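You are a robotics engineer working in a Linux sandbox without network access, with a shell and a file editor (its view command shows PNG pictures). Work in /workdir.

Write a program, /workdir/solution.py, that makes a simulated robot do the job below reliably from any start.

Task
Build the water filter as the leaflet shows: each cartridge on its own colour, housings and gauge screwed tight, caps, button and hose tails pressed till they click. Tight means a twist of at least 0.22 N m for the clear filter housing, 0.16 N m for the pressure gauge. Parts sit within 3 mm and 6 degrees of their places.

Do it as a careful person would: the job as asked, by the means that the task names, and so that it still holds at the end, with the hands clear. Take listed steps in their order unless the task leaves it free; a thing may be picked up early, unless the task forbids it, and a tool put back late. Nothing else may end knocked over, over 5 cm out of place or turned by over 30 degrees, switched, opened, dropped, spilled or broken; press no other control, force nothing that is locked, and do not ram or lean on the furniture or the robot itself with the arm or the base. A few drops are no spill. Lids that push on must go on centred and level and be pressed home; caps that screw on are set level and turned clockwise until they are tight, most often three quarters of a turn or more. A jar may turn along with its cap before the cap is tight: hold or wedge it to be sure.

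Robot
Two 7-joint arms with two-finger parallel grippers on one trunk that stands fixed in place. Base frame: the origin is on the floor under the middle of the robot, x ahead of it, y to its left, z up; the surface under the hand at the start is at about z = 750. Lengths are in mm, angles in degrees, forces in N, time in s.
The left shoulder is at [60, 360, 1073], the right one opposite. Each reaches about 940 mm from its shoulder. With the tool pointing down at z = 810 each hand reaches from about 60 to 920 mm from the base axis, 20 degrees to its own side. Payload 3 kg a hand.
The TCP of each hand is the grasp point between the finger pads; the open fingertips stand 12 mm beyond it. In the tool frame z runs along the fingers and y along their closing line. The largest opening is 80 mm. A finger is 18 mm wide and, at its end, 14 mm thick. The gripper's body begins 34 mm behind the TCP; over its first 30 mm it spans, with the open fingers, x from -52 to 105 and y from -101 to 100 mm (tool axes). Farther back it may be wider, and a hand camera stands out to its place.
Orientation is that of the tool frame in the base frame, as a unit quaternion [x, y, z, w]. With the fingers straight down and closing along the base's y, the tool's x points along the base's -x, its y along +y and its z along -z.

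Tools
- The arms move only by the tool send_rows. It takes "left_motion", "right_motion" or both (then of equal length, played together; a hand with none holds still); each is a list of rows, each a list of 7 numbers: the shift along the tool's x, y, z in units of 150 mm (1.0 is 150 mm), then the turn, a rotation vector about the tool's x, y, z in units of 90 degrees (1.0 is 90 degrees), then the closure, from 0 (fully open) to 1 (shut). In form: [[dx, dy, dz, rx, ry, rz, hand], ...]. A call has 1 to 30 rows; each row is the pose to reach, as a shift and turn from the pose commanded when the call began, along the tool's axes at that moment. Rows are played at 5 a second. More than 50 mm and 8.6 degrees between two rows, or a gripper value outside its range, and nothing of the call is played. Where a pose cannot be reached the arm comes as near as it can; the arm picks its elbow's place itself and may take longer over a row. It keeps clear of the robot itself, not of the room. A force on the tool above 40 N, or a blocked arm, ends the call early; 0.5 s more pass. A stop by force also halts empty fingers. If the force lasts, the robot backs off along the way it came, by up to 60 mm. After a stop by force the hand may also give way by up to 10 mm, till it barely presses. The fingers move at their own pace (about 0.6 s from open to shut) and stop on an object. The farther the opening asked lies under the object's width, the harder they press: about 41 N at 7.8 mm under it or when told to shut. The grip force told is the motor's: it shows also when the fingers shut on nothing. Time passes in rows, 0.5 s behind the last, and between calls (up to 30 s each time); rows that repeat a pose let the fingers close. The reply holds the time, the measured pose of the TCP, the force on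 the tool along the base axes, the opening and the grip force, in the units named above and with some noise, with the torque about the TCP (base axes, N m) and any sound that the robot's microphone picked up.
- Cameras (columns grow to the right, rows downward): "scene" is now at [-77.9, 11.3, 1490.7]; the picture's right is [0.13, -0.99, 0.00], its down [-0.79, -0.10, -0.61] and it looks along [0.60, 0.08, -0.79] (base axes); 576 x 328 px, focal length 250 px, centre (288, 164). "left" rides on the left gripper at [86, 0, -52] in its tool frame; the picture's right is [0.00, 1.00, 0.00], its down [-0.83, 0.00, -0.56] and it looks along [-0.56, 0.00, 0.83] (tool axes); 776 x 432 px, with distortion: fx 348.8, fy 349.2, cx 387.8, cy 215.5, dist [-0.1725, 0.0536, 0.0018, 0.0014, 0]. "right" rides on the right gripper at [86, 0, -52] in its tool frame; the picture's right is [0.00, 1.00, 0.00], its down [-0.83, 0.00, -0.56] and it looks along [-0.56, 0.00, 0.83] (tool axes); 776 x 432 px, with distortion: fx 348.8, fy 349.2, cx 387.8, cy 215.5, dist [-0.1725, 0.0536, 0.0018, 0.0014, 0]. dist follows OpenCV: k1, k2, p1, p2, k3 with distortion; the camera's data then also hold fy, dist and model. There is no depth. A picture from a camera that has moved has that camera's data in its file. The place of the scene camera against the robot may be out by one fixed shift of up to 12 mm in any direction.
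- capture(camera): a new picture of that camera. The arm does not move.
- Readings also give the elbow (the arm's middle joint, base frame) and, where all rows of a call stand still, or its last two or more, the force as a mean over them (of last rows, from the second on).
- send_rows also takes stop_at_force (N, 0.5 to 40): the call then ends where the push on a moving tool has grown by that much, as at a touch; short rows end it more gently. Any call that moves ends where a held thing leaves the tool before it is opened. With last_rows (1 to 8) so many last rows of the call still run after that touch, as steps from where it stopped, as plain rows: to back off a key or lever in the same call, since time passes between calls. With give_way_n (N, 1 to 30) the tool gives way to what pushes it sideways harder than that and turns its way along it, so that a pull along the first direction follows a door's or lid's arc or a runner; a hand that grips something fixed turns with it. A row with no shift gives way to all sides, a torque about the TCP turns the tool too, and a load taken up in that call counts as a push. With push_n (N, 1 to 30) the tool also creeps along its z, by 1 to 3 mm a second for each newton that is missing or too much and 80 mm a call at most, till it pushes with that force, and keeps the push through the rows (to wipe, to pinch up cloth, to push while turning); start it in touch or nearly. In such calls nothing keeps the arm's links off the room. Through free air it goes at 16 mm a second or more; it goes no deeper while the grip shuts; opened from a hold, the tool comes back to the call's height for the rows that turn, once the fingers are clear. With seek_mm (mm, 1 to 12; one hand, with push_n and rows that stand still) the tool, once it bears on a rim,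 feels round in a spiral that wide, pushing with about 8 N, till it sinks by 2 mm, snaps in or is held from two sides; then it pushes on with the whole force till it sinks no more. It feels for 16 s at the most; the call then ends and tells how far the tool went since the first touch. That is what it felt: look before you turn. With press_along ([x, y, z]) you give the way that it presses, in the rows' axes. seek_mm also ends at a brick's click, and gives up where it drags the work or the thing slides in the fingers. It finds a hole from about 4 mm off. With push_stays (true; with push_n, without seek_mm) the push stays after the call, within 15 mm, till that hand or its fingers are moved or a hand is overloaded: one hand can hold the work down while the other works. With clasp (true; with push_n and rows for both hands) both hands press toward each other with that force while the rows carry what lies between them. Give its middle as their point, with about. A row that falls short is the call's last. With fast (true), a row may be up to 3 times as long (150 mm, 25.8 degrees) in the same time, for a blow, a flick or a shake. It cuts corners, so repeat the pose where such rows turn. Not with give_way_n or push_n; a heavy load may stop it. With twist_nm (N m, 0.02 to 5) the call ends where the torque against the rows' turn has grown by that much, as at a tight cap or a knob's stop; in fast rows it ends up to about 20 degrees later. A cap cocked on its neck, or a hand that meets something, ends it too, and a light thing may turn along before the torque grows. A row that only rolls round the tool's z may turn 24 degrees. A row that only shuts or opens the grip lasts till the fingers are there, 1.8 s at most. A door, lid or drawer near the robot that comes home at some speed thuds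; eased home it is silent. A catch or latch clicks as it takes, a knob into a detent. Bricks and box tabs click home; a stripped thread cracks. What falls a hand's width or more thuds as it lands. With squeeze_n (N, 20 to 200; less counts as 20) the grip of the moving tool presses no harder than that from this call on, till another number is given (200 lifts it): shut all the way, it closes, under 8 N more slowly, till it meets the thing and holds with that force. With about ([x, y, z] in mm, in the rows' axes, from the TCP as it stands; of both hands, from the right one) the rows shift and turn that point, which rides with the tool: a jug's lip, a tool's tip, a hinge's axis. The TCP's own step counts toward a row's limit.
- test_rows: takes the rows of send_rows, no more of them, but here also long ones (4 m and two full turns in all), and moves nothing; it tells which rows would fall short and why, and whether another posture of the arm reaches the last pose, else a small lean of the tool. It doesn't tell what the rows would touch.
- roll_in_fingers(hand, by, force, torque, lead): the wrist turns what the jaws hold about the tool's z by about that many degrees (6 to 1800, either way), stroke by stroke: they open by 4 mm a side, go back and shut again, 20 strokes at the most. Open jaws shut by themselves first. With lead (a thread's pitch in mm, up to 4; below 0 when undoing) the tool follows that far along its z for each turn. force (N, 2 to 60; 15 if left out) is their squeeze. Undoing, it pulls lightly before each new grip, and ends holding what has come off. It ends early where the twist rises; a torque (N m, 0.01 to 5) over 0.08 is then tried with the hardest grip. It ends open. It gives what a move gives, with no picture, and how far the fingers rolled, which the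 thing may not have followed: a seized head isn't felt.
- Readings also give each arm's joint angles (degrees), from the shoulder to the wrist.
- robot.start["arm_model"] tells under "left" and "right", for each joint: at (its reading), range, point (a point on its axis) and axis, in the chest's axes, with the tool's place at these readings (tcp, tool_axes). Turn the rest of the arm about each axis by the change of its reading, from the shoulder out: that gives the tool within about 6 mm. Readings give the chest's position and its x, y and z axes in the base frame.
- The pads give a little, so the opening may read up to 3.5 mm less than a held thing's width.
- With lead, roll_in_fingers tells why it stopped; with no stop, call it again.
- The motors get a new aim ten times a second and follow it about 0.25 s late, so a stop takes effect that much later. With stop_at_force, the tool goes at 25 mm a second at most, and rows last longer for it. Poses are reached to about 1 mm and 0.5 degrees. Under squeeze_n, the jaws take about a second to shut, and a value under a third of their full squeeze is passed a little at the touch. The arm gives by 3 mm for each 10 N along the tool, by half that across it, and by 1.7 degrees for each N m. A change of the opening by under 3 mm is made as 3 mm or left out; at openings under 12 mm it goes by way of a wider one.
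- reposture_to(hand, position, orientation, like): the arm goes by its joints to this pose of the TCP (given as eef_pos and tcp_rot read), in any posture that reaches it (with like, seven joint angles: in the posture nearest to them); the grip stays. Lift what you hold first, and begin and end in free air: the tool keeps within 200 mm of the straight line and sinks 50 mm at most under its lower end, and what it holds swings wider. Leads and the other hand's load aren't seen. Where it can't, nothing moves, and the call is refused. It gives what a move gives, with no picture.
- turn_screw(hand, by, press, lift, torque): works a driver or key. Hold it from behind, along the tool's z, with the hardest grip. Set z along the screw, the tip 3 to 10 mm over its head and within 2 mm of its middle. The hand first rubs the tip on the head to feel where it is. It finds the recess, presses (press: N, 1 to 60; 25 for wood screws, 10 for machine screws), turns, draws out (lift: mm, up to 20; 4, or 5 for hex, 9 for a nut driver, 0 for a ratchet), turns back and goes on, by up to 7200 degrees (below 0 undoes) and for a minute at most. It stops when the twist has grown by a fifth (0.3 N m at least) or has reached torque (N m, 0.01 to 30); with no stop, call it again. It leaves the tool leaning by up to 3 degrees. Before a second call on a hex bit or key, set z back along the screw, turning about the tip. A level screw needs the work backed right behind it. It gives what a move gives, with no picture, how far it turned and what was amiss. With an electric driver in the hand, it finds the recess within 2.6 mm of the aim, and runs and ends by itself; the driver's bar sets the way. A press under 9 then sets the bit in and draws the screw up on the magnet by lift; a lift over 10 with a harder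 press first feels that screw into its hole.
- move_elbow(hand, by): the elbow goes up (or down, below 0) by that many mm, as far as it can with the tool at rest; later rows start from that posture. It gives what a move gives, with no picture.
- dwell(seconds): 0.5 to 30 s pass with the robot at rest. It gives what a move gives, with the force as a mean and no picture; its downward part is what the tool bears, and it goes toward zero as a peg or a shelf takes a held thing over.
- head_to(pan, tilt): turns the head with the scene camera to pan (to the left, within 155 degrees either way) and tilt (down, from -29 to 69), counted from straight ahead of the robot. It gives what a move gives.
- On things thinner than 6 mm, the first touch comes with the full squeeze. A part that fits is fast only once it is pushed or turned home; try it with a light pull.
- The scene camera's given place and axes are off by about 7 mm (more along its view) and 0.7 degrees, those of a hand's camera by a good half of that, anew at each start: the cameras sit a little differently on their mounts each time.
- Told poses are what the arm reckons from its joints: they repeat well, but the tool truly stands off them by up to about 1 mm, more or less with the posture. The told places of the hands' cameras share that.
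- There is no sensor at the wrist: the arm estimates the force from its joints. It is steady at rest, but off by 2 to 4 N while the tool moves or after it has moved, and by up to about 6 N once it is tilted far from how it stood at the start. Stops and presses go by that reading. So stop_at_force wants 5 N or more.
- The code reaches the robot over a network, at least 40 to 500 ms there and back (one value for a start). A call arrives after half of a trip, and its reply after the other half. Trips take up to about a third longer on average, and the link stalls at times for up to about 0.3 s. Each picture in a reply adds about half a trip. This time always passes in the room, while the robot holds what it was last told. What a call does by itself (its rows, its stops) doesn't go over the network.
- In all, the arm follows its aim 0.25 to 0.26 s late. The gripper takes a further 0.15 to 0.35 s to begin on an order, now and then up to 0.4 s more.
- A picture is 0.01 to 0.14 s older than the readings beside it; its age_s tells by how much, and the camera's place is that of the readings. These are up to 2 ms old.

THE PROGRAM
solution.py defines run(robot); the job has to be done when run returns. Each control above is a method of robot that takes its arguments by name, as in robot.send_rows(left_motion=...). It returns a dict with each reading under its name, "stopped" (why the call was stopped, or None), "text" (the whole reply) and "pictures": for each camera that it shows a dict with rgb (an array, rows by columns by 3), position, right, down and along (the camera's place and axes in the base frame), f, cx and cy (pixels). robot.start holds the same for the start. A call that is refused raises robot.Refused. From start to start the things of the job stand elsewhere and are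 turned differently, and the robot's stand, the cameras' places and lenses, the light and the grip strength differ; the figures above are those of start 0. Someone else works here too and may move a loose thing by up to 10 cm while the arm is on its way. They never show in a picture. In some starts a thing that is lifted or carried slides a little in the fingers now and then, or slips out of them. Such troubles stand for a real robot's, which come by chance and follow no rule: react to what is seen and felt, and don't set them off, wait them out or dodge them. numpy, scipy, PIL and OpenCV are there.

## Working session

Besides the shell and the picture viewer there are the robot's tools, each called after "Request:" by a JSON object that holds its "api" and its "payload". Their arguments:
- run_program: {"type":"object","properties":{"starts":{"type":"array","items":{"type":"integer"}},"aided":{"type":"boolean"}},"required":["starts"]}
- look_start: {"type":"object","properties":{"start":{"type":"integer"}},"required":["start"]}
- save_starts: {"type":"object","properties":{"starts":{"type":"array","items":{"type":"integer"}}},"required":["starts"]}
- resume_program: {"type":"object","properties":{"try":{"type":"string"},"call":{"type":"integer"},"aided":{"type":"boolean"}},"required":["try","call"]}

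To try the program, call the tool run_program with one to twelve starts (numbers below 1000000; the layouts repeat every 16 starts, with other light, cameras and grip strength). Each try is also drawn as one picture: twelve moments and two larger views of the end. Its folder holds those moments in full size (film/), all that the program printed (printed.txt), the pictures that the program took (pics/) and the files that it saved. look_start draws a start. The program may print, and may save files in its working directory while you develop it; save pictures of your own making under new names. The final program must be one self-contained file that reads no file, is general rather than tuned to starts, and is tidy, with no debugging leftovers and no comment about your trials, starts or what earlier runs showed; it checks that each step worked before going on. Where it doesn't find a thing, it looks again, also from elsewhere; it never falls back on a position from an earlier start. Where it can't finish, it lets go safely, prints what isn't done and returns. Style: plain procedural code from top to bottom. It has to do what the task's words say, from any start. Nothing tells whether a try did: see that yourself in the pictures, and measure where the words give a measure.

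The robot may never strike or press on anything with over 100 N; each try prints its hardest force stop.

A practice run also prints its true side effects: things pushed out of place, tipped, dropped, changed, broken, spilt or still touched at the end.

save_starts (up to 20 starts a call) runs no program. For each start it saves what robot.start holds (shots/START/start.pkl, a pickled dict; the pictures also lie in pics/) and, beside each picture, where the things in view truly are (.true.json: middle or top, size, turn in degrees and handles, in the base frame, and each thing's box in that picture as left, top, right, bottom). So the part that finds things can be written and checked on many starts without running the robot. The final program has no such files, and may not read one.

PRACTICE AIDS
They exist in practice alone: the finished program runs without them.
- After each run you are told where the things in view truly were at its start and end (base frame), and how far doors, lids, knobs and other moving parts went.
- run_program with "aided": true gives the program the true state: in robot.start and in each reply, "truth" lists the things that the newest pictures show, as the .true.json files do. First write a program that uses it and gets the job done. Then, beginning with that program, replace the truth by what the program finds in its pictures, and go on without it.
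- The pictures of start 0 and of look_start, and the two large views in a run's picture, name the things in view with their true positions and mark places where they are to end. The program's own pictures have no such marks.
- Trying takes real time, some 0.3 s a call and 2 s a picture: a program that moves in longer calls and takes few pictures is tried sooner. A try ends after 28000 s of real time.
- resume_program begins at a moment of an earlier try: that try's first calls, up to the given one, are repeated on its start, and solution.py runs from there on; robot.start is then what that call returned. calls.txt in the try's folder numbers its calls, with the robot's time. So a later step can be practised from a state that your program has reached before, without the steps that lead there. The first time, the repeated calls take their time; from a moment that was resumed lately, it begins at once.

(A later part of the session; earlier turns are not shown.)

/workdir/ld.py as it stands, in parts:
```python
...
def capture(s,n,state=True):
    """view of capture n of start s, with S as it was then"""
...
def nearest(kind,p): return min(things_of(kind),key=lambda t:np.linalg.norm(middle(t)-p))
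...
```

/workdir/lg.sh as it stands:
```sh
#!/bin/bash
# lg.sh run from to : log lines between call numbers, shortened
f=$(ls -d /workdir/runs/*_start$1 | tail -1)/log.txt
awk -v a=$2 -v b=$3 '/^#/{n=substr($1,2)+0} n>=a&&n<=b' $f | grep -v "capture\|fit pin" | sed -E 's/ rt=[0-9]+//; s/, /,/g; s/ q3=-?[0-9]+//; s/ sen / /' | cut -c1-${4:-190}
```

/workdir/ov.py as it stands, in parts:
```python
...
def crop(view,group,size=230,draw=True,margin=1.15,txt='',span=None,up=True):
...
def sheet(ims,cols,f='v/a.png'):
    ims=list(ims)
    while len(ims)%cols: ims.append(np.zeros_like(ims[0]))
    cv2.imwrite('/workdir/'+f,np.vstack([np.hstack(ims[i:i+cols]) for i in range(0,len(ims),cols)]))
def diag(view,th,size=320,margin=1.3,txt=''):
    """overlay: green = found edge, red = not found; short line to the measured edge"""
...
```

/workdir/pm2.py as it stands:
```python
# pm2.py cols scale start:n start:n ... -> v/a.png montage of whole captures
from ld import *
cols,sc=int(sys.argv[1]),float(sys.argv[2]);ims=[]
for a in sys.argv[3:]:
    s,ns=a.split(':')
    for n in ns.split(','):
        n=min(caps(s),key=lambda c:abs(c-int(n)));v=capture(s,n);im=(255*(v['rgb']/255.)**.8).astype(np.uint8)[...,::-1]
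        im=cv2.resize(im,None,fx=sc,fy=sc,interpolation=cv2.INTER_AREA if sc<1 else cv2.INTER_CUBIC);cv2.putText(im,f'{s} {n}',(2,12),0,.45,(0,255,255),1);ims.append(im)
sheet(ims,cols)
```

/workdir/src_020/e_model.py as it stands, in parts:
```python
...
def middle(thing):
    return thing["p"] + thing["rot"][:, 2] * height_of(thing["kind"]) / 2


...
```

View /workdir/v/a.png

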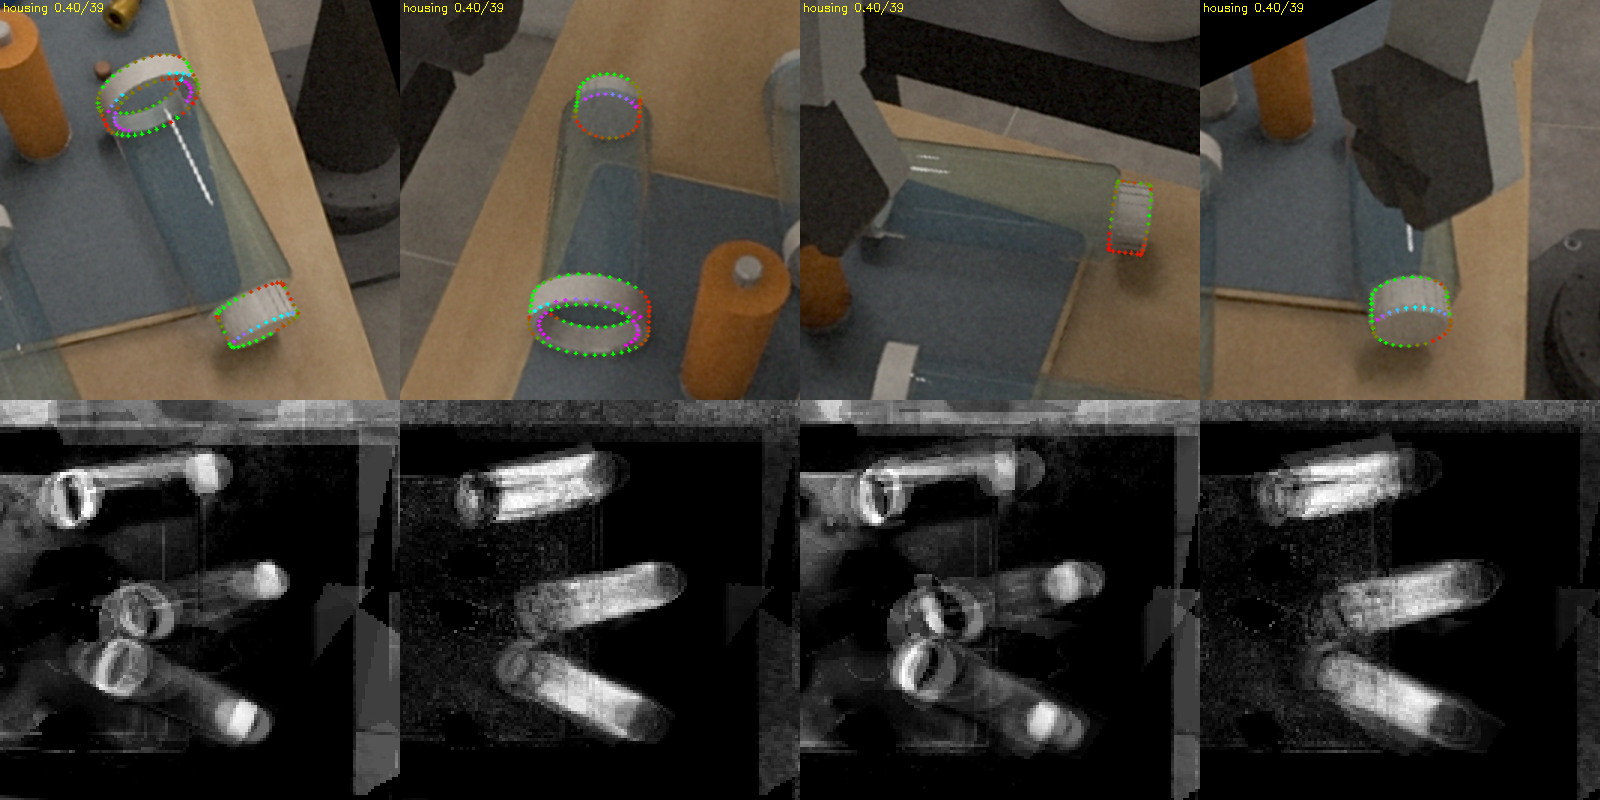

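```bash
cd /workdir && ./lg.sh 180 285 312 200; grep -c PLAN runs/021_start180/log.txt; grep PLAN runs/021_start180/log.txt | tail -4
```

```text
#285 t=664.6  R4 [551.1 23.4 864.6] F[0.5 -0.4 -2.5] T-0.13 o47.0 q7=15 
  fit base  0.74/86 moved [-0.5,1.1,0.3] 0.0d ERR[0.1 0.5 0.4] tilt 0/0
  fit ring  0.66/19 moved [-0.5,0.6,0.8] 3.5d 19 18 13 -11 8 1 5 7 10 9 ERR[0.2 0.1 0.9] tilt 3/0
seated ring [-0.5,0.6,0.8] 3.47
PLAN #286 t=664.6 white>white: left side white [497.0,540.0,766.0] tilt 90 cost 8 mount
#287 t=672.0  R29 [299.1 -519.5 1119.8] F[-0.5 0.3 -1.1] T-0.05 o47.0 q7=-20 
#288 rep t=673.5  R0 [300.0 -519.6 1119.7] F[-0.2 0.3 -0.8] T-0.07 o47.0 q7=-33 
#289 t=678.8  L21 [497.7 547.3 825.7] F[-0.6 0.0 1.9] T0.13 o47.0 q7=-123 
  fit white  0.51/25 moved [-9.7,-98.6,0.7] 179.5d 16 25 ERR[0.6 -0.5 0.7] tilt 90/90
PLAN #290 t=678.8 white>white: left side white [498.0,546.0,767.0] tilt 90 cost 7 mount
#291 t=686.3  L30 [497.9 551.3 826.6] F[-0.8 0.6 1.1] T0.08 o47.0 q7=39 
#292 t=687.2  L1 [497.9 551.2 826.7] F[-0.7 0.5 1.1] T0.08 o47.0 q7=39 
  fit white  0.49/17 moved [9.0,99.8,-0.7] 179.8d 13 17 ERR[-0.2 -6.0 0.2] tilt 90/90
PLAN #293 t=687.2 white>white: left side white [497.0,541.0,766.0] tilt 90 cost 6 mount
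#294 t=694.7  L30 [497.6 548.8 826.4] F[-0.6 -0.3 1.3] T-0.03 o47.0 q7=-122 
#295 t=695.6  L1 [497.6 548.8 826.4] F[-0.6 -0.4 1.3] T-0.04 o47.0 q7=-122 
  fit white  0.45/19 moved [-8.9,-99.7,0.6] 179.8d 11 19 ERR[0.7 -0.4 0.6] tilt 90/90
PLAN #296 t=695.6 white>white: left side white [498.0,547.0,767.0] tilt 90 cost 7 mount
#297 t=703.0  L30 [498.3 551.6 826.7] F[-1.0 0.2 1.6] T0.04 o47.0 q7=39 
#298 t=703.9  L1 [498.4 551.6 826.7] F[-1.0 0.2 1.5] T0.04 o47.0 q7=39 
  fit white  0.44/12 moved [8.9,99.6,-0.5] 179.7d 10 12 ERR[-0.2 -6.2 0.3] tilt 90/90
PLAN #299 t=703.9 white>white: left side white [497.0,541.0,766.0] tilt 90 cost 6 mount
#300 t=711.3  L30 [497.2 549.4 826.5] F[-0.9 -0.4 0.2] T-0.02 o47.0 q7=-123 
#301 t=712.2  L1 [497.8 548.3 826.3] F[-0.3 -0.5 0.2] T0.0 o47.0 q7=-123 
  fit white  0.52/26 moved [-8.9,-99.4,0.7] 179.7d 18 26 ERR[0.7 -0.3 0.8] tilt 90/90
PLAN #302 t=712.2 white>white: left side white [498.0,547.0,767.0] tilt 90 cost 7 mount
#303 t=719.5  L30 [498.0 551.8 826.8] F[-0.4 0.1 0.2] T-0.02 o47.0 q7=40 
#304 t=720.4  L1 [498.0 551.8 826.8] F[-0.4 0.1 0.1] T-0.01 o47.0 q7=40 
  fit white  0.51/18 moved [9.0,99.3,-0.8] 179.8d 15 18 ERR[-0.0 -6.3 0.2] tilt 90/90
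PLAN #305 t=720.4 white>white: left side white [497.0,541.0,766.0] tilt 90 cost 7 mount
#306 t=727.9  L30 [498.2 548.6 826.3] F[-0.6 0.2 -0.2] T0.0 o47.0 q7=-122 
#307 t=728.7  L1 [498.2 548.6 826.3] F[-0.6 0.2 -0.1] T-0.01 o47.0 q7=-122 
  fit white  0.51/25 moved [-9.1,-99.3,0.7] 179.8d 16 25 ERR[0.6 -0.3 0.7] tilt 90/90
PLAN #308 t=728.7 white>white: left side white [498.0,547.0,767.0] tilt 90 cost 7 mount
#309 t=736.3  L30 [497.5 551.4 826.7] F[-0.7 1.0 0.7] T0.03 o47.0 q7=39 
#310 t=737.2  L1 [497.6 551.4 826.7] F[-0.6 1.0 0.7] T0.04 o47.0 q7=39 
  fit white  0.49/17 moved [8.9,99.6,-0.7] 179.8d 15 17 ERR[-0.2 -6.1 0.1] tilt 90/90
PLAN #311 t=737.2 white>white: left side white [497.0,541.0,766.0] tilt 90 cost 6 mount
#312 t=744.7  L30 [497.8 548.9 826.0] F[-0.8 0.0 1.0] T0.0 o47.0 q7=-122 
30
PLAN #335 t=804.2 white>white: left side white [497.0, 541.0, 766.0] tilt 90 cost 7 mount
PLAN #338 t=812.6 white>white: left side white [498.0, 547.0, 767.0] tilt 90 cost 7 mount
PLAN #341 t=820.9 white>white: left side white [497.0, 541.0, 766.0] tilt 90 cost 6 mount
PLAN #344 t=829.2 white>white: left side white [498.0, 547.0, 767.0] tilt 90 cost 7 mount
```

```bash
cd /workdir && ./lg.sh 185 280 298 200 | cut -c1-330
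```

```text
#280 t=684.4  R2 [570.7 41.8 817.2] F[-0.9 0.7 -1.2] T-0.05 o8.8 q7=92 
#281 t=686.7 stop_=7 R7 [573.3 44.3 843.5] F[-1.3 -0.5 -1.5] T-0.14 o8.8 q7=91 
#282 t=688.1  R3 [576.4 47.3 876.8] F[-3.0 -0.6 -3.4] T0.12 o8.8 q7=90 
  fit base  0.73/74 moved [-0.7,-1.0,-0.0] 0.1d ERR[-0.0 0.3 -0.0] tilt 0/0
  fit ring  0.80/26 moved [0.7,0.4,1.0] 1.6d 26 24 22 -5 12 23 13 15 7 7 ERR[-0.8 -0.0 0.4] tilt 2/0
seated ring [0.7,0.4,1.0] 1.65
PLAN #283 t=688.1 white>white: right end white [534.0,-350.0,803.0] tilt 0 cost 0 mount
#284 t=693.4  R16 [533.8 -350.9 901.3] F[-0.6 1.1 -1.4] T-0.18 o47.8 q7=2 
  fit white  0.77/36 moved [1.6,-0.3,-0.6] 1.0d ERR[-0.1 0.4 -0.7] tilt 1/0
#286 t=698.1 stop_=7 R16 [534.2 -351.0 841.7] F[-2.0 2.0 -0.7] T0.0 o47.8 q7=5 
#287 t=700.5 squee=200 R1 [534.1 -350.9 841.7] F[-1.9 1.8 -0.7] T0.0 o31.6 q7=5 
  fit white right 0.56/17 moved [0.7,-0.2,-0.9] 0.2d ERR[-0.7 0.1 -1.0] tilt 0/0
#289 t=703.0 stop_=7 R5 [533.9 -350.7 861.3] F[-0.6 -1.3 -2.0] T-0.05 o31.6 q7=4 
#290 t=705.8  R22 [630.7 -156.8 903.0] F[-2.1 -0.3 -1.2] T0.1 o0.0 q7=26 STOP row 9 (right hand): the held thing left the tool; cp is now the measured one
TROUBLE #290 the white has slipped
#291 t=708.6 stop_=7 R10 [630.6 -157.2 952.6] F[-0.5 0.2 -2.1] T0.0 o0.0 q7=25 
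#292 t=711.3  R8 [593.5 -156.2 1007.0] F[1.1 -1.4 0.9] T-0.18 o80.0 q7=21 
#294 t=716.1  R16 [620.7 -193.0 1006.1] F[-1.1 -0.1 -1.2] T-0.03 o80.0 q7=-44 
#296 t=720.8  R16 [662.8 -175.7 1006.2] F[-1.0 -1.2 -1.4] T0.01 o80.0 q7=-112 
  fit cap  0.69/54 moved [0.6,-0.1,0.2] 2.4d ERR[0.1 -0.3 0.2] tilt 2/0
  fit cap  0.74/41 moved [0.8,0.6,-0.0] 1.6d ERR[0.6 0.3 -0.0] tilt 2/0
  fit orange  0.61/94 moved [-0.8,0.0,-0.5] 0.3d ERR[-0.3 0.7 -0.6] tilt 0/0
STOCK base[533 109 790]t0s0.73; cap[335 -53 760]t24s0.85; cap[609 -89 764]t0s0.66; cap[432 -62 764]t0s0.73; orange[671 -319 803]t0s0.60; black[616 291 810]t0s0.73; housing[621 389 784]t89s0.63; housin
TROUBLE #297 no hand can get at the white
#298 t=726.8 stop_=7 R11 [650.8 -169.4 1054.5] F[-1.5 0.4 -3.2] T-0.09 o80.0 q7=-115 
```

```bash
cd /workdir && ./lg.sh 186 192 242 170
```

```text
#192 t=424.8  R1 [613.1 80.9 815.1] F[-1.7 -1.2 6.4] T0.37 o36.6 q7=-148 
#193 t=425.6  R1 [613.7 81.3 815.1] F[-1.0 -2.0 6.2] T0.72 o36.9 q7=-146 
#194 t=427.2 squee=200 R1 [613.7 81.3 815.1] F[0.3 0.0 0.7] T-0.02 o48.9 q7=-146 
stroke gauge went 5.12 total 1464.44 level 31.79 31.79 snug True twist 0.74 0.7
#195 t=428.5  R4 [613.3 81.6 872.0] F[-1.0 0.7 2.6] T-0.13 o48.9 q7=-146 
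  fit base  0.50/43 moved [0.0,0.4,-0.0] 0.1d ERR[-1.4 0.3 0.3] tilt 0/0
  fit gauge  0.64/11 moved [-0.4,-0.3,0.9] 2.9d 11 11 ERR[-0.7 0.3 1.3] tilt 3/0
seated gauge [-0.4,-0.3,0.9] 2.86
PLAN #196 t=428.5 ring>white: right end ring [589.0,-250.0,772.0] tilt 0 cost 8 mount
#197 t=437.3  R30 [592.6 -179.1 838.9] F[-0.7 -0.5 1.2] T-0.07 o13.8 q7=-3 
#198 t=439.3  R7 [589.7 -225.5 844.1] F[0.6 -1.0 0.4] T0.01 o13.8 q7=17 
  fit ring  0.66/29 moved [0.6,0.2,0.1] 0.6d ERR[0.1 -0.2 -0.3] tilt 1/0
#200 t=443.3 stop_=7 R16 [589.9 -224.9 784.6] F[-0.1 0.0 2.2] T0.02 o13.8 q7=18 
#201 t=444.3  R2 [589.9 -225.0 784.7] F[0.2 -0.1 2.7] T0.1 o13.8 q7=17 
#202 t=446.3 squee=20 R1 [589.9 -225.2 784.7] F[0.7 0.3 2.0] T0.12 o5.4 q7=17 
  fit ring right 0.67/19 moved [-0.5,-0.4,2.3] 0.3d ERR[-0.4 0.3 0.8] tilt 0/2
#204 t=448.1 stop_=7 R5 [590.0 -225.3 803.6] F[1.3 -0.4 -0.1] T-0.12 o5.4 q7=17 
#205 t=452.3  R17 [651.7 128.7 861.8] F[1.2 -0.6 0.4] T0.01 o5.4 q7=-28 
  fit base  0.75/56 moved [0.4,0.6,0.0] 0.1d ERR[-0.9 0.9 0.3] tilt 0/0
  fit ring right 0.82/26 moved [-0.5,0.1,-0.6] 1.1d ERR[-1.2 0.1 0.2] tilt 1/2
#207 t=455.4 stop_=7 R11 [652.3 130.1 824.5] F[0.5 2.5 0.2] T0.23 o5.4 q7=-28 
  fit base  0.63/34 moved [-0.0,0.2,-0.1] 0.0d ERR[-1.0 1.2 0.3] tilt 0/0
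  fit ring right 0.79/25 moved [-0.0,-0.1,-0.0] 0.1d ERR[-0.8 0.4 0.6] tilt 1/1
#209 t=457.2 stop_=7 R5 [656.3 129.7 817.4] F[0.5 1.6 -0.8] T0.24 o5.4 q7=-28 
  height ring 46.68 aside [0.5,0.7,-0.0] clicked False
#210 t=458.6  R2 [656.3 128.9 817.4] F[1.6 1.3 0.9] T0.09 o8.7 q7=-28 
#211 t=460.5 stop_=7 R7 [652.7 130.4 842.7] F[0.5 -1.3 -0.6] T-0.17 o8.7 q7=-24 
#212 t=461.7  R3 [649.4 131.4 876.6] F[0.9 1.6 0.7] T-0.07 o8.7 q7=-24 
  fit base  0.71/50 moved [0.6,0.2,0.0] 0.0d ERR[-0.4 1.4 0.3] tilt 0/0
  fit ring  0.81/37 moved [-1.5,1.2,10.4] 22.1d -1 -0 -6 -4 -3 -6 -6 35 37 -3 ERR[-0.5 0.4 -0.4] tilt 22/22
seated ring [-1.5,1.2,10.4] 22.08
#214 t=465.4  R10 [679.7 122.9 844.3] F[1.0 0.0 0.7] T0.11 o47.7 q7=-2 
#215 t=469.2 stop_=7 R16 [679.7 122.3 806.1] F[1.1 0.9 1.9] T0.29 o47.7 q7=-2 
#216 t=470.7  R5 [679.6 122.2 864.4] F[0.2 0.6 1.9] T-0.14 o47.7 q7=-2 
  fit base  0.75/69 moved [0.4,-0.4,0.0] 0.1d ERR[-0.0 1.0 0.3] tilt 0/0
  fit ring  0.80/36 moved [-1.2,1.5,10.4] 22.3d 0 1 30 -5 -5 -7 -6 34 36 -4 ERR[0.2 0.3 -0.2] tilt 22/23
seated ring [-1.2,1.5,10.4] 22.3
#218 t=473.6  R8 [679.5 121.9 844.0] F[-0.1 -0.6 1.5] T0.0 o47.7 q7=12 
#219 t=477.4 stop_=7 R16 [680.6 122.5 805.8] F[-0.7 0.0 2.5] T0.09 o47.7 q7=11 
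#220 t=478.9  R5 [680.0 122.7 864.5] F[1.6 -0.3 1.7] T-0.11 o47.7 q7=12 
  fit base  0.69/62 moved [-0.1,-0.1,0.0] 0.1d ERR[-0.1 0.8 0.4] tilt 0/0
  fit ring  0.80/35 moved [-0.4,1.2,9.9] 20.9d 0 -1 29 -3 -5 -7 -3 34 35 -4 ERR[-0.1 -0.0 -0.6] tilt 21/21
seated ring [-0.4,1.2,9.9] 20.9
TROUBLE #221 the ring does not sit at its place
#222 t=482.1 stop_=7 R10 [680.0 122.6 914.2] F[0.4 1.1 0.2] T-0.07 o47.7 q7=11 
#223 t=488.9  R30 [320.9 -517.6 1147.8] F[2.2 -0.7 0.8] T-0.07 o47.7 q7=-22 
#224 t=490.3  R4 [298.9 -520.0 1120.2] F[-0.4 0.4 -0.1] T0.09 o47.7 q7=-22 
#225 rep t=491.6  R0 [299.8 -520.0 1119.8] F[0.6 0.1 -1.1] T-0.04 o47.7 q7=-32 
#226 t=497.9  L28 [712.5 140.7 1006.9] F[-1.0 0.7 -0.6] T0.14 o80.1 q7=-117 
#228 t=501.8  L16 [670.1 158.5 1005.8] F[-0.6 1.4 -0.4] T0.25 o80.1 q7=-48 
#230 t=505.9  L16 [642.1 122.6 1006.1] F[-1.4 0.8 -1.7] T0.16 o80.1 q7=17 
  fit base  0.66/273 moved [-0.5,-0.7,-0.3] 0.1d ERR[-0.7 0.1 0.1] tilt 0/0
  fit ring  0.79/130 moved [-0.2,-0.3,-1.4] 0.8d ERR[-0.3 -0.3 -2.0] tilt 22/21
  fit cap  0.68/39 moved [0.1,0.6,-0.9] 2.3d ERR[-0.9 0.4 -0.9] tilt 2/0
  fit black  0.85/133 moved [0.9,0.9,-1.7] 0.2d ERR[0.3 1.0 -1.9] tilt 0/0
STOCK base[655 37 790]t0s0.66; ring[679 124 798]t22s0.79; ring[497 -251 772]t0s0.83; ring[681 -251 772]t0s0.84; cap[558 -143 764]t0s0.73; cap[514 195 764]t0s0.66; cap[745
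PLAN #231 finish ('ring','white')
#232 t=510.9  L11 [679.4 121.1 870.6] F[-0.3 0.3 -0.4] T0.09 o20.1 q7=17 
  fit base  0.73/85 moved [0.3,0.5,-0.0] 0.1d ERR[-0.3 0.6 0.0] tilt 0/0
  fit ring  0.77/35 moved [-0.2,1.1,9.5] 19.8d 10 23 23 19 -9 -3 15 35 35 0 ERR[-0.0 -0.4 -1.2] tilt 20/21
seated ring [-0.2,1.1,9.5] 19.79
#234 t=514.6  L10 [679.8 122.2 844.2] F[-1.6 0.7 -0.6] T0.08 o47.1 q7=44 
#235 t=518.4 stop_=7 L16 [680.2 121.4 806.0] F[-1.4 0.9 3.3] T0.08 o47.1 q7=44 
#236 t=519.9  L5 [679.6 121.9 864.8] F[-0.2 0.1 -0.5] T-0.07 o47.1 q7=45 
  fit base  0.69/60 moved [0.3,-0.2,-0.1] 0.0d ERR[-0.0 0.4 -0.0] tilt 0/0
  fit ring  0.78/34 moved [-0.5,1.8,10.0] 21.8d 1 1 21 -3 -5 -5 -1 32 34 -1 ERR[-0.2 0.1 -0.8] tilt 22/22
seated ring [-0.5,1.8,10.0] 21.82
#238 t=522.4  L6 [679.7 121.4 843.6] F[-0.5 1.4 -1.2] T0.13 o47.1 q7=45 
#239 t=526.2 stop_=7 L16 [680.1 121.7 805.8] F[-1.9 1.5 4.4] T0.1 o47.1 q7=44 
#240 t=527.7  L5 [680.1 121.9 864.5] F[0.3 1.0 -0.7] T0.0 o47.1 q7=45 
  fit base  0.71/65 moved [0.1,-0.0,0.1] 0.1d ERR[-0.0 0.4 0.1] tilt 0/0
  fit ring  0.80/36 moved [-0.6,1.5,9.9] 21.2d 3 2 29 -3 -4 -4 -0 35 36 1 ERR[-0.2 -0.2 -0.8] tilt 21/22
seated ring [-0.6,1.5,9.9] 21.23
TROUBLE #241 the ring does not sit at its place
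#242 t=530.9 stop_=7 L10 [679.3 121.8 913.9] F[-1.4 1.3 -0.2] T-0.05 o47.1 q7=46 
```

```bash
cd /workdir && cat > t32.py <<'E'
from ld import *
ims=[]
for n in (213,217,229,233):
    v=capture('021_start186',n); t=nearest('ring',[679,123,798]); print(middle(t),t['rot'][:,2], v['tool_axes'][:,1])
    ims.append(crop(v,[t],size=380,draw=False,margin=1.7))
for n in (290,293):
    v=capture('021_start180',n); t=nearest('white',[497,541,766]); 
    ims.append(crop(v,[t],size=380,draw=False,margin=1.3))
    ims.append(diag(v,t,size=380))
sheet(ims,4)
E
python3 t32.py
```

```text
[679.37 123.22 805.71] [-0.01  0.01  1.  ] [-0.96  0.25 -0.1 ]
[677.52 124.38 799.65] [-0.28  0.25  0.93] [-0.7   0.71  0.  ]
[678.89 123.98 799.36] [-0.17  0.31  0.93] [ 0.97  0.25 -0.  ]
[678.67 123.74 797.96] [-0.18  0.32  0.93] [-0.  1.  0.]
```

View /workdir/v/a.png

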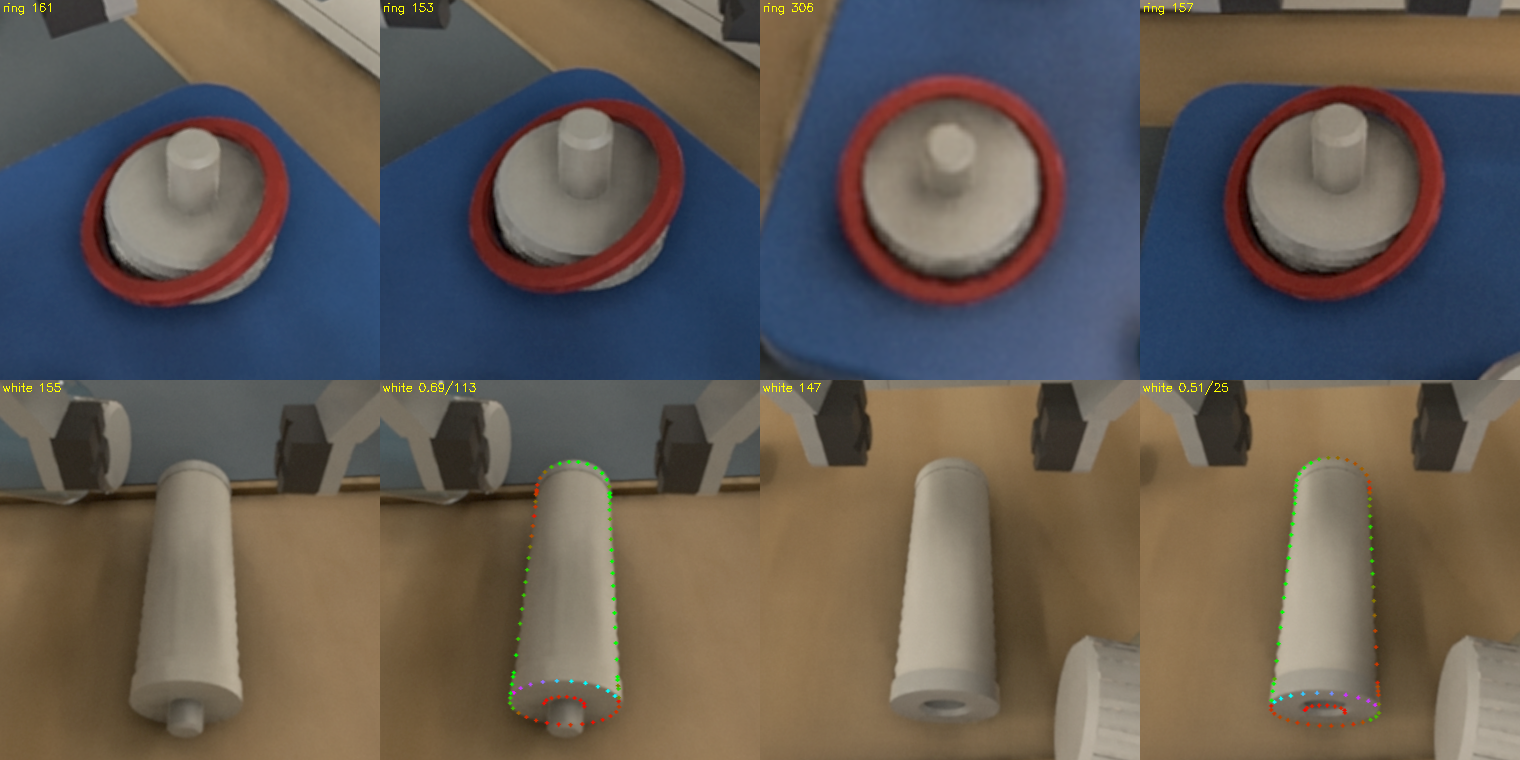

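```bash
cd /workdir && python3 pm2.py 3 0.75 021_start185:293,295,296 021_start190:140,163,173 021_start190:187,208,245; ./lg.sh 190 130 250 200 | grep -v "fit \(cap\|ring\|housing\|black\|white\|orange\|base\)" | grep "PLAN\|TROUBLE\|gauge\|STOP\|squee" | sed -E 's/STOCK.*(gauge\[[^;]*).*/STOCK \1/' | cut -c1-170
```

```text
PLAN #135 t=325.0 gauge>gauge: right other gauge [340.0,205.0,772.0] tilt 13 cost 64 STAGE
  fit gauge  0.38/4 moved [3.3,1.8,-0.1] 3.0d ERR[-0.3 1.1 0.9] tilt 10/0
#139 t=337.2 squee=200 R1 [343.5 206.1 784.2] F[0.8 -0.3 -0.3] T0.15 o36.7 q7=59 
  fit gauge right 0.01/-3 moved [0.1,-0.0,-0.8] 2.5d ERR[-0.8 0.9 0.2] tilt 8/0
#142 t=341.3  R14 [340.7 201.4 850.4] F[0.7 -1.5 -0.6] T0.01 o27.0 q7=53 STOP row 4 (right hand): the held thing left the tool; cp is now the measured one
TROUBLE #142 the gauge has slipped
TROUBLE #143 the gauge has slipped
PLAN #150 t=358.2 gauge>gauge: right other gauge [342.0,190.0,777.0] tilt 90 cost 69 STAGE
  fit gauge  0.37/11 moved [-0.1,0.6,1.3] 3.2d ERR[-0.9 1.3 0.1] tilt 93/90
#154 t=372.1 squee=200 R1 [342.2 186.3 785.7] F[3.1 -1.7 -0.5] T0.11 o38.9 q7=-34 
  fit gauge right 0.15/0 moved [-0.0,0.1,0.1] 1.1d ERR[-2.0 1.2 1.6] tilt 92/90
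PLAN #161 t=386.6 gauge>gauge: right end gauge [340.0,25.0,771.0] tilt 0 cost 4 mount
  fit gauge  0.07/-7 moved [-1.1,2.0,-0.1] 1.2d ERR[-8.2 3.4 -2.6] tilt 1/57
TROUBLE #163 the gauge is not where it was
  fit gauge  0.34/3 moved [4.0,0.7,-1.2] 14.8d ERR[-1.0 -0.7 -4.2] tilt 15/57
PLAN #170 t=408.8 gauge>gauge: right other gauge [346.0,23.0,769.0] tilt 15 cost 45 STAGE
  fit gauge  0.12/-6 moved [-1.1,3.6,0.1] 4.0d ERR[-1.6 2.1 -4.4] tilt 19/57
TROUBLE #173 the gauge is not where it was
  fit gauge  0.46/13 moved [-1.1,0.1,0.4] 8.1d ERR[-0.1 -0.4 -4.2] tilt 21/57
PLAN #180 t=437.3 gauge>gauge: right other gauge [347.0,24.0,769.0] tilt 21 cost 53 STAGE
  fit gauge  0.31/2 moved [-2.2,-0.8,0.6] 6.2d ERR[-0.8 -1.2 -4.2] tilt 26/57
#184 t=449.6 squee=200 R1 [348.6 22.2 781.1] F[-0.9 0.9 0.1] T0.05 o39.2 q7=-138 
  fit gauge right 0.02/-4 moved [-0.3,0.0,1.0] 0.6d ERR[-1.3 -1.5 -3.2] tilt 24/58
PLAN #191 t=463.3 gauge>gauge: right end gauge [340.0,25.0,771.0] tilt 0 cost 4 mount
  fit gauge  0.18/3 moved [-1.2,-4.4,-0.6] 1.0d ERR[0.3 -2.0 -3.1] tilt 1/60
#195 t=475.6 squee=200 R1 [337.9 20.6 782.8] F[-1.9 -2.3 -0.5] T0.16 o39.4 q7=-7 
  fit gauge right 0.04/-3 moved [0.2,0.0,0.3] 0.0d ERR[-0.2 -1.6 -2.2] tilt 0/60
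  fit gauge right 0.09/-4 moved [-0.0,0.2,1.3] 0.1d -4 -3 -4 -5 ERR[2.9 -0.5 -0.4] tilt 0/61
  fit gauge right 0.02/-4 moved [0.0,-0.1,-0.3] 0.1d -4 -3 -3 -5 ERR[2.4 -0.5 -2.5] tilt 0/61
#202 t=488.3 stop_=7 R11 [438.2 104.6 822.1] F[0.7 -1.9 -0.6] T0.09 o39.4 q7=-70 STOP row 9 (right hand): F changed by as much as was asked; cp now lies on the row's line
#203 t=490.1 stop_=7 R7 [436.4 105.5 822.5] F[0.7 -1.2 -0.3] T0.08 o39.4 q7=-70 STOP row 5 (right hand): F changed by as much as was asked; cp now lies on the row's line,
  height gauge 38.9 aside [-0.4,0.7,0.0] clicked False
#204 t=500.1 push_=9 seek_=4 R5 [434.7 101.5 818.7] F[1.3 -1.8 -0.9] T0.07 o39.2 q7=-69 STOP row 5 (right hand): it sank and bears again,or is held from two sides; cp is 
  height gauge 35.1 aside [-1.7,-3.2,0.0] clicked False
#206 t=505.9 squee=200 R1 [436.0 107.8 818.4] F[0.6 -1.4 0.0] T0.03 o49.1 q7=55 
stroke gauge went 135.06 total 135.06 level 34.8 34.8 snug False twist -0.0 -0.04
#209 t=510.5 squee=200 R1 [437.5 104.6 818.9] F[0.3 -0.7 0.3] T-0.16 o0.0 q7=-67 
#210 t=511.8 squee=200 R1 [437.5 104.6 819.0] F[0.1 -0.8 0.3] T-0.15 o48.9 q7=-67 
TROUBLE #210 the fingers did not get the gauge
  fit gauge  0.02/-29 moved [0.3,1.3,0.5] 6.9d ERR[84.3 -85.6 35.5] tilt 7/180
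PLAN #217 t=527.7 gauge>gauge: right other gauge [352.0,194.0,774.0] tilt 175 cost 96 STAGE
  fit gauge  0.54/14 moved [0.8,0.1,0.5] 3.2d ERR[0.2 0.5 1.9] tilt 178/180
#221 t=543.8 squee=200 R1 [354.2 192.2 778.9] F[1.7 -1.1 1.2] T-0.05 o36.7 q7=-94 
  fit gauge right 0.12/-1 moved [0.1,-0.1,-1.3] 0.1d ERR[0.5 0.5 0.7] tilt 178/180
#224 t=547.8  R18 [352.9 189.7 852.1] F[0.8 -2.0 0.4] T0.04 o0.0 q7=-88 STOP row 4 (right hand): the held thing left the tool; cp is now the measured one
TROUBLE #224 the gauge has slipped
PLAN #231 t=565.0 gauge>gauge: right other gauge [352.0,193.0,774.0] tilt 180 cost 90 STAGE
  fit gauge  0.19/3 moved [-1.4,-2.4,0.2] 2.5d ERR[-1.0 -0.7 1.7] tilt 177/180
#235 t=580.5 squee=200 R1 [349.3 188.2 777.8] F[1.1 -0.8 0.3] T0.12 o36.7 q7=-22 
  fit gauge right 0.33/4 moved [0.3,0.6,-1.2] 0.9d ERR[-0.8 -0.2 0.4] tilt 179/180
#239 t=591.7 stop_=7 R12 [335.0 28.1 787.0] F[-0.1 0.4 -2.8] T0.11 o36.7 q7=-36 STOP row 12 (right hand): F changed by as much as was asked; cp now lies on the row's line
#240 t=593.7 stop_=7 R5 [335.2 28.0 787.0] F[0.8 0.8 -3.7] T0.07 o36.7 q7=-36 STOP row 5 (right hand): F changed by as much as was asked; cp now lies on the row's line,as
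PLAN #243 t=598.4 gauge>gauge: right other gauge [338.0,26.0,782.0] tilt 109 cost 66 STAGE
  fit gauge  0.02/-8 moved [-2.7,-1.7,-1.7] 8.3d ERR[11.9 -10.8 7.5] tilt 102/60
TROUBLE #245 the gauge is not where it was
```

View /workdir/v/a.png

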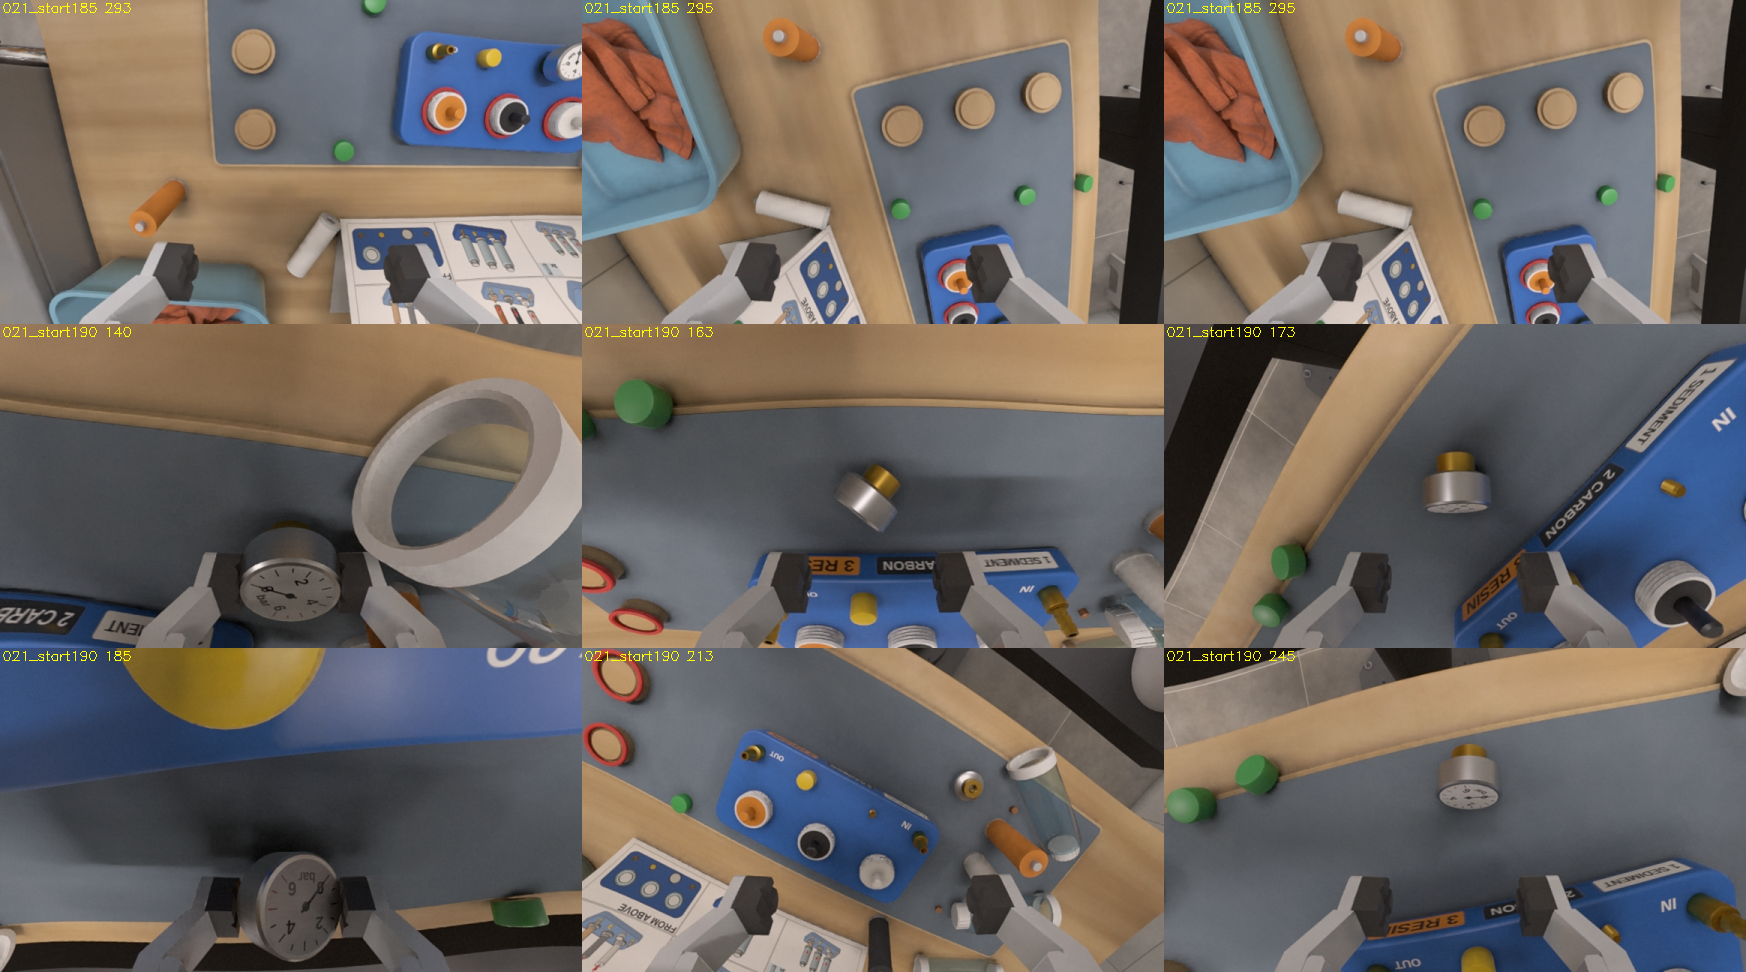

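```bash
cd /workdir
./lg.sh 177 106 118 190 | cut -c1-190; echo; ./lg.sh 189 122 135 190; ./lg.sh 189 143 151 150 | grep -v STOCK; echo; ./lg.sh 176 390 397 190; grep "^#37 " runs/021_start188/log.txt
```

```text
#122 t=305.8  R7 [297.9 206.8 828.7] F[-0.3 -0.7 -0.7] T0.17 o32.2 q7=-46 
  fit tail  0.52/13 moved [0.8,0.2,2.1] 7.7d ERR[2.2 -1.1 -0.2] tilt 129/120
#124 t=309.6 stop_=7 R15 [300.3 207.8 770.2] F[0.3 1.0 1.1] T0.16 o32.2 q7=-43 
#125 t=310.7 squee=200 R1 [300.3 207.7 770.3] F[0.2 0.9 1.4] T0.16 o17.2 q7=-43 
  fit tail right 0.36/3 moved [0.5,-0.3,-0.9] 0.5d ERR[1.9 -2.2 -1.2] tilt 129/120
#127 t=312.4 stop_=7 R5 [300.2 207.2 790.0] F[0.9 0.4 -1.5] T-0.02 o17.2 q7=-44 
#128 t=319.8  R30 [240.1 -2.7 971.9] F[-1.5 -1.3 -2.9] T-0.08 o17.2 q7=-106 
#129 t=324.4  R20 [449.1 -90.0 1049.9] F[-1.9 -0.8 -4.0] T0.17 o17.2 q7=-180 
  fit tail right 0.34/3 moved [0.0,0.7,-3.1] 2.3d 0 3 -0 -6 -2 -7 -7 ERR[1.5 2.4 -5.3] tilt 2/9
#131 t=331.0  L28 [450.5 -89.2 1130.2] F[1.7 0.9 1.3] T0.12 o26.0 q7=-52 
  fit tail right 0.38/6 moved [0.1,-3.4,0.1] 1.3d 6 4 -5 ERR[0.6 -0.3 -5.1] tilt 2/9
#133 t=335.0 stop_=7 L16 [449.2 -92.4 1075.7] F[0.5 -0.1 2.2] T0.18 o26.0 q7=-52 STOP row 16 (left hand): F changed by as much as was asked (hand on the other arm); cp now lies on the row's 
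#134 t=336.6 stop_=7 L5 [450.2 -91.2 1074.2] F[1.0 0.2 6.6] T0.15 o26.0 q7=-52 
TROUBLE #134 the fingers do not get down beside the tail
#135 t=339.3 stop_=7 L11 [448.5 -92.1 1121.0] F[0.2 1.7 0.6] T0.14 o26.0 q7=-53 
#143 t=363.8  R19 [414.0 -100.9 1007.5] F[-0.1 -1.0 -0.3] T-0.04 o79.8 q7=12 
#145 t=367.7  R16 [450.7 -129.0 1007.3] F[-1.1 -0.4 0.7] T0.08 o79.8 q7=-51 
#147 t=371.7  R16 [486.8 -101.3 1007.0] F[-0.5 -1.0 0.9] T-0.01 o79.8 q7=-122 
  fit base  0.81/491 moved [-1.2,-0.3,-0.1] 0.1d ERR[0.3 -0.1 0.7] tilt 0/0
  fit cap  0.85/36 moved [-0.6,0.5,0.1] 1.4d ERR[0.0 -0.3 0.0] tilt 1/0
  fit cap  0.67/49 moved [-0.0,0.7,0.8] 1.7d ERR[-0.1 0.4 0.8] tilt 2/0
  fit cap  0.64/48 moved [0.2,-0.0,-0.1] 2.0d ERR[0.4 -0.1 -0.2] tilt 2/0
  fit orange  0.79/125 moved [-0.0,0.4,0.4] 0.3d ERR[0.6 0.3 0.3] tilt 0/0
  fit housing  0.47/49 moved [0.1,-0.9,0.8] 0.6d ERR[-0.5 -0.7 1.2] tilt 90/90
  fit gauge  0.57/33 moved [0.3,1.1,1.8] 0.2d ERR[0.2 0.7 1.3] tilt 0/0
PLAN #148 t=371.7 tail>out: right side tail [490.0,-501.0,765.0] tilt 128 cost 6 mount
#149 t=377.8  R17 [492.4 -508.3 830.1] F[-0.5 0.2 1.4] T0.09 o32.2 q7=-125 
  fit tail  0.10/-8 moved [2.3,0.5,-0.6] 3.6d ERR[0.7 -0.2 6.9] tilt 126/100
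TROUBLE #150 the tail is not where it was
#151 t=380.8 stop_=7 R11 [492.5 -508.3 879.6] F[-0.8 -0.3 -1.5] T-0.1 o32.2 q7=-126 

#37 sen t=115.3 rt=434  R11 [308.7 308.6 852.5] F[1.1 1.1 2.1] T-0.05 o33.4 q3=40 q7=-70  right hand out of reach, approached as far as the arm can: row 8 (row 8: the arm would meet the other arm; short by 20.0 mm and 2.0 degrees)awk: fatal: cannot open file `/workdir/runs/022_start176/log.txt' for reading: No such file or directory
```

```bash
cd /workdir && ./lg.sh 187 128 170 170 | grep -v "STOCK\|fit \(cap\|ring\|housing\|black\|white\|orange\|gauge\)"
```

```text
#128 t=321.4 squee=200 R1 [471.4 -1.8 1024.9] F[2.3 0.9 -0.3] T0.11 o9.9 q7=-61 
#129 t=322.7 squee=200 L1 [470.6 0.7 1000.1] F[1.2 -1.0 1.4] T-0.49 o32.9 q7=-173 
#130 t=324.7  L7 [440.0 102.9 975.2] F[-0.4 -0.1 0.1] T-0.22 o32.9 q7=-172 
  fit tail right 0.34/3 moved [0.4,-1.2,1.2] 2.4d ERR[-0.7 1.3 -2.9] tilt 6/4
#132 t=331.8  L30 [299.0 519.9 1120.8] F[1.9 -1.4 1.1] T0.09 o32.9 q7=-61 
#133 rep t=333.9  L0 [299.8 519.9 1119.7] F[-1.5 -1.4 1.5] T0.0 o32.9 q7=-33 
#134 t=337.5  R14 [619.3 7.5 860.7] F[-0.1 0.4 -1.4] T0.01 o9.9 q7=-18 
  fit base  0.79/57 moved [1.1,-0.7,-0.3] 0.1d ERR[-0.0 -0.9 0.2] tilt 0/0
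  fit tail right 0.34/2 moved [-0.3,-0.7,0.3] 1.0d 2 -0 -5 -8 ERR[0.3 1.5 -1.6] tilt 1/2
#136 t=340.4 stop_=7 R9 [621.9 6.8 832.7] F[-0.3 1.2 -2.2] T0.16 o9.9 q7=-17 
  fit base  0.73/45 moved [0.3,0.3,-0.1] 0.1d ERR[0.3 -0.7 0.1] tilt 0/0
  fit tail right 0.22/-2 moved [-0.1,-0.0,1.0] 0.2d -2 -5 -7 -9 ERR[1.0 1.0 -0.6] tilt 0/4
#138 t=343.2 stop_=7 R10 [621.5 7.9 823.3] F[3.1 3.4 -1.4] T0.08 o9.9 q7=-17 STOP row 8 (right hand): F changed by as much as was asked; cp now lies on the row's line,as 
#139 t=345.4 stop_=7 R6 [621.3 7.8 818.2] F[2.0 5.0 0.5] T0.16 o9.9 q7=-17 STOP row 6 (right hand): F changed by as much as was asked; cp now lies on the row's line,as fa
  height tail 31.76 aside [-0.3,0.9,0.0] clicked False
#140 t=347.0 push_=9 R5 [621.7 8.0 816.7] F[-1.5 4.3 9.8] T0.2 o9.9 q7=-17 
  height tail 30.26 aside [0.2,1.0,0.0] clicked False
#141 t=348.6 push_=15 R5 [622.0 8.0 816.5] F[-3.6 2.8 14.6] T0.2 o9.9 q7=-17 
  height tail 30.06 aside [0.5,1.0,0.0] clicked False
#142 t=350.4  R2 [621.0 5.4 813.3] F[-0.7 1.0 0.7] T0.11 o18.9 q7=-17 
#143 t=351.4  R2 [622.5 7.4 820.7] F[0.3 -0.1 -1.9] T-0.07 o18.9 q7=-16 
#144 t=352.7 squee=200 R1 [622.2 7.7 820.7] F[-1.1 1.3 -2.0] T-0.07 o9.7 q7=-16 
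#145 t=354.3 push_=15 R5 [623.0 9.6 819.2] F[-3.5 0.9 12.9] T0.1 o9.4 q7=-16 
  height tail 30.0 aside [1.1,1.9,0.0] clicked False
#146 t=356.0 push_=22 R5 [623.2 9.7 818.7] F[-6.1 -1.5 23.0] T0.14 o9.7 q7=-16 
  height tail 29.5 aside [1.4,2.1,0.0] clicked False
#147 t=357.6 push_=27 R5 [623.3 9.7 818.6] F[-7.6 -2.6 26.8] T0.14 o9.7 q7=-16 
  height tail 29.4 aside [1.5,2.1,0.0] clicked False
TROUBLE #147 send_rows was refused: 32 is not a number from 1 to 30
#148 t=359.2  R2 [622.1 7.3 813.6] F[0.2 -0.1 -1.9] T0.03 o21.6 q7=-16 
#149 t=361.2 stop_=7 R7 [622.4 7.3 839.5] F[0.3 2.4 -3.0] T-0.12 o21.6 q7=-17 
#150 t=362.5  R3 [621.9 7.6 873.8] F[0.3 0.9 -1.7] T0.14 o21.6 q7=-18 
#151 t=366.3  R15 [585.8 10.4 1006.4] F[0.9 1.4 -2.8] T0.16 o80.0 q7=34 
#153 t=370.5  R16 [613.0 -26.5 1006.6] F[-0.9 1.8 -0.5] T0.13 o80.0 q7=-32 
#155 t=374.7  R16 [655.9 -9.6 1006.3] F[-0.5 1.9 -4.2] T0.06 o80.0 q7=-98 
  fit base  0.76/416 moved [0.1,-0.0,-0.5] 0.2d ERR[0.2 -0.7 -0.3] tilt 0/0
  fit tail  0.57/38 moved [-1.2,-0.6,2.4] 1.9d ERR[0.5 0.6 -0.1] tilt 1/0
PLAN #156 finish ('tail','out')
#157 t=382.5  R28 [300.6 -520.0 1120.0] F[0.5 1.4 -3.2] T0.16 o80.0 q7=-32 
#158 t=389.2  L30 [621.8 6.7 880.6] F[0.4 0.4 -0.2] T-0.07 o25.1 q7=-0 
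  fit base  0.62/100 moved [-0.2,-1.0,0.5] 0.1d ERR[0.1 -1.7 0.2] tilt 0/0
  fit tail  0.38/7 moved [0.2,1.2,0.9] 1.9d 7 7 ERR[0.3 -1.0 -0.3] tilt 2/0
#160 t=393.6 stop_=7 L16 [622.0 6.1 820.8] F[0.2 0.6 0.7] T0.02 o25.1 q7=1 
#161 t=394.8 squee=200 L1 [622.2 6.2 820.9] F[0.1 1.6 0.8] T0.03 o9.7 q7=1 
#162 t=396.5 push_=9 L5 [622.4 6.1 820.9] F[-0.2 2.4 8.1] T0.03 o9.7 q7=1 
  height tail 31.41 aside [0.1,0.7,0.0] clicked False
#163 t=398.1 push_=15 L5 [622.6 6.1 820.8] F[-2.2 3.9 14.2] T0.04 o9.7 q7=1 
  height tail 31.31 aside [0.3,0.8,0.0] clicked False
#164 t=399.6  L2 [621.4 6.2 819.8] F[1.8 0.3 0.9] T-0.03 o18.6 q7=1 
#165 t=400.6  L2 [621.6 6.2 820.9] F[0.2 -0.3 1.5] T-0.05 o18.6 q7=1 
#166 t=401.8 squee=200 L1 [621.8 6.4 821.1] F[1.3 0.8 2.6] T-0.09 o9.4 q7=1 
#167 t=403.5 push_=15 L5 [622.4 6.1 820.7] F[-1.2 4.4 15.0] T-0.09 o9.4 q7=1 
  height tail 31.1 aside [0.8,-0.2,0.0] clicked False
#168 t=405.1 push_=22 L5 [623.8 5.4 819.4] F[-0.7 1.8 20.3] T-0.05 o9.7 q7=1 
  height tail 29.8 aside [2.3,-1.0,0.0] clicked False
#169 t=406.8 push_=27 L5 [623.6 5.8 818.8] F[-4.8 5.8 26.5] T0.0 o9.7 q7=1  heard: snap
  height tail 29.2 aside [2.2,-0.7,0.0] clicked True
#170 t=408.2  L2 [622.4 6.5 816.5] F[1.7 -0.1 0.8] T-0.05 o21.6 q7=1 
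```

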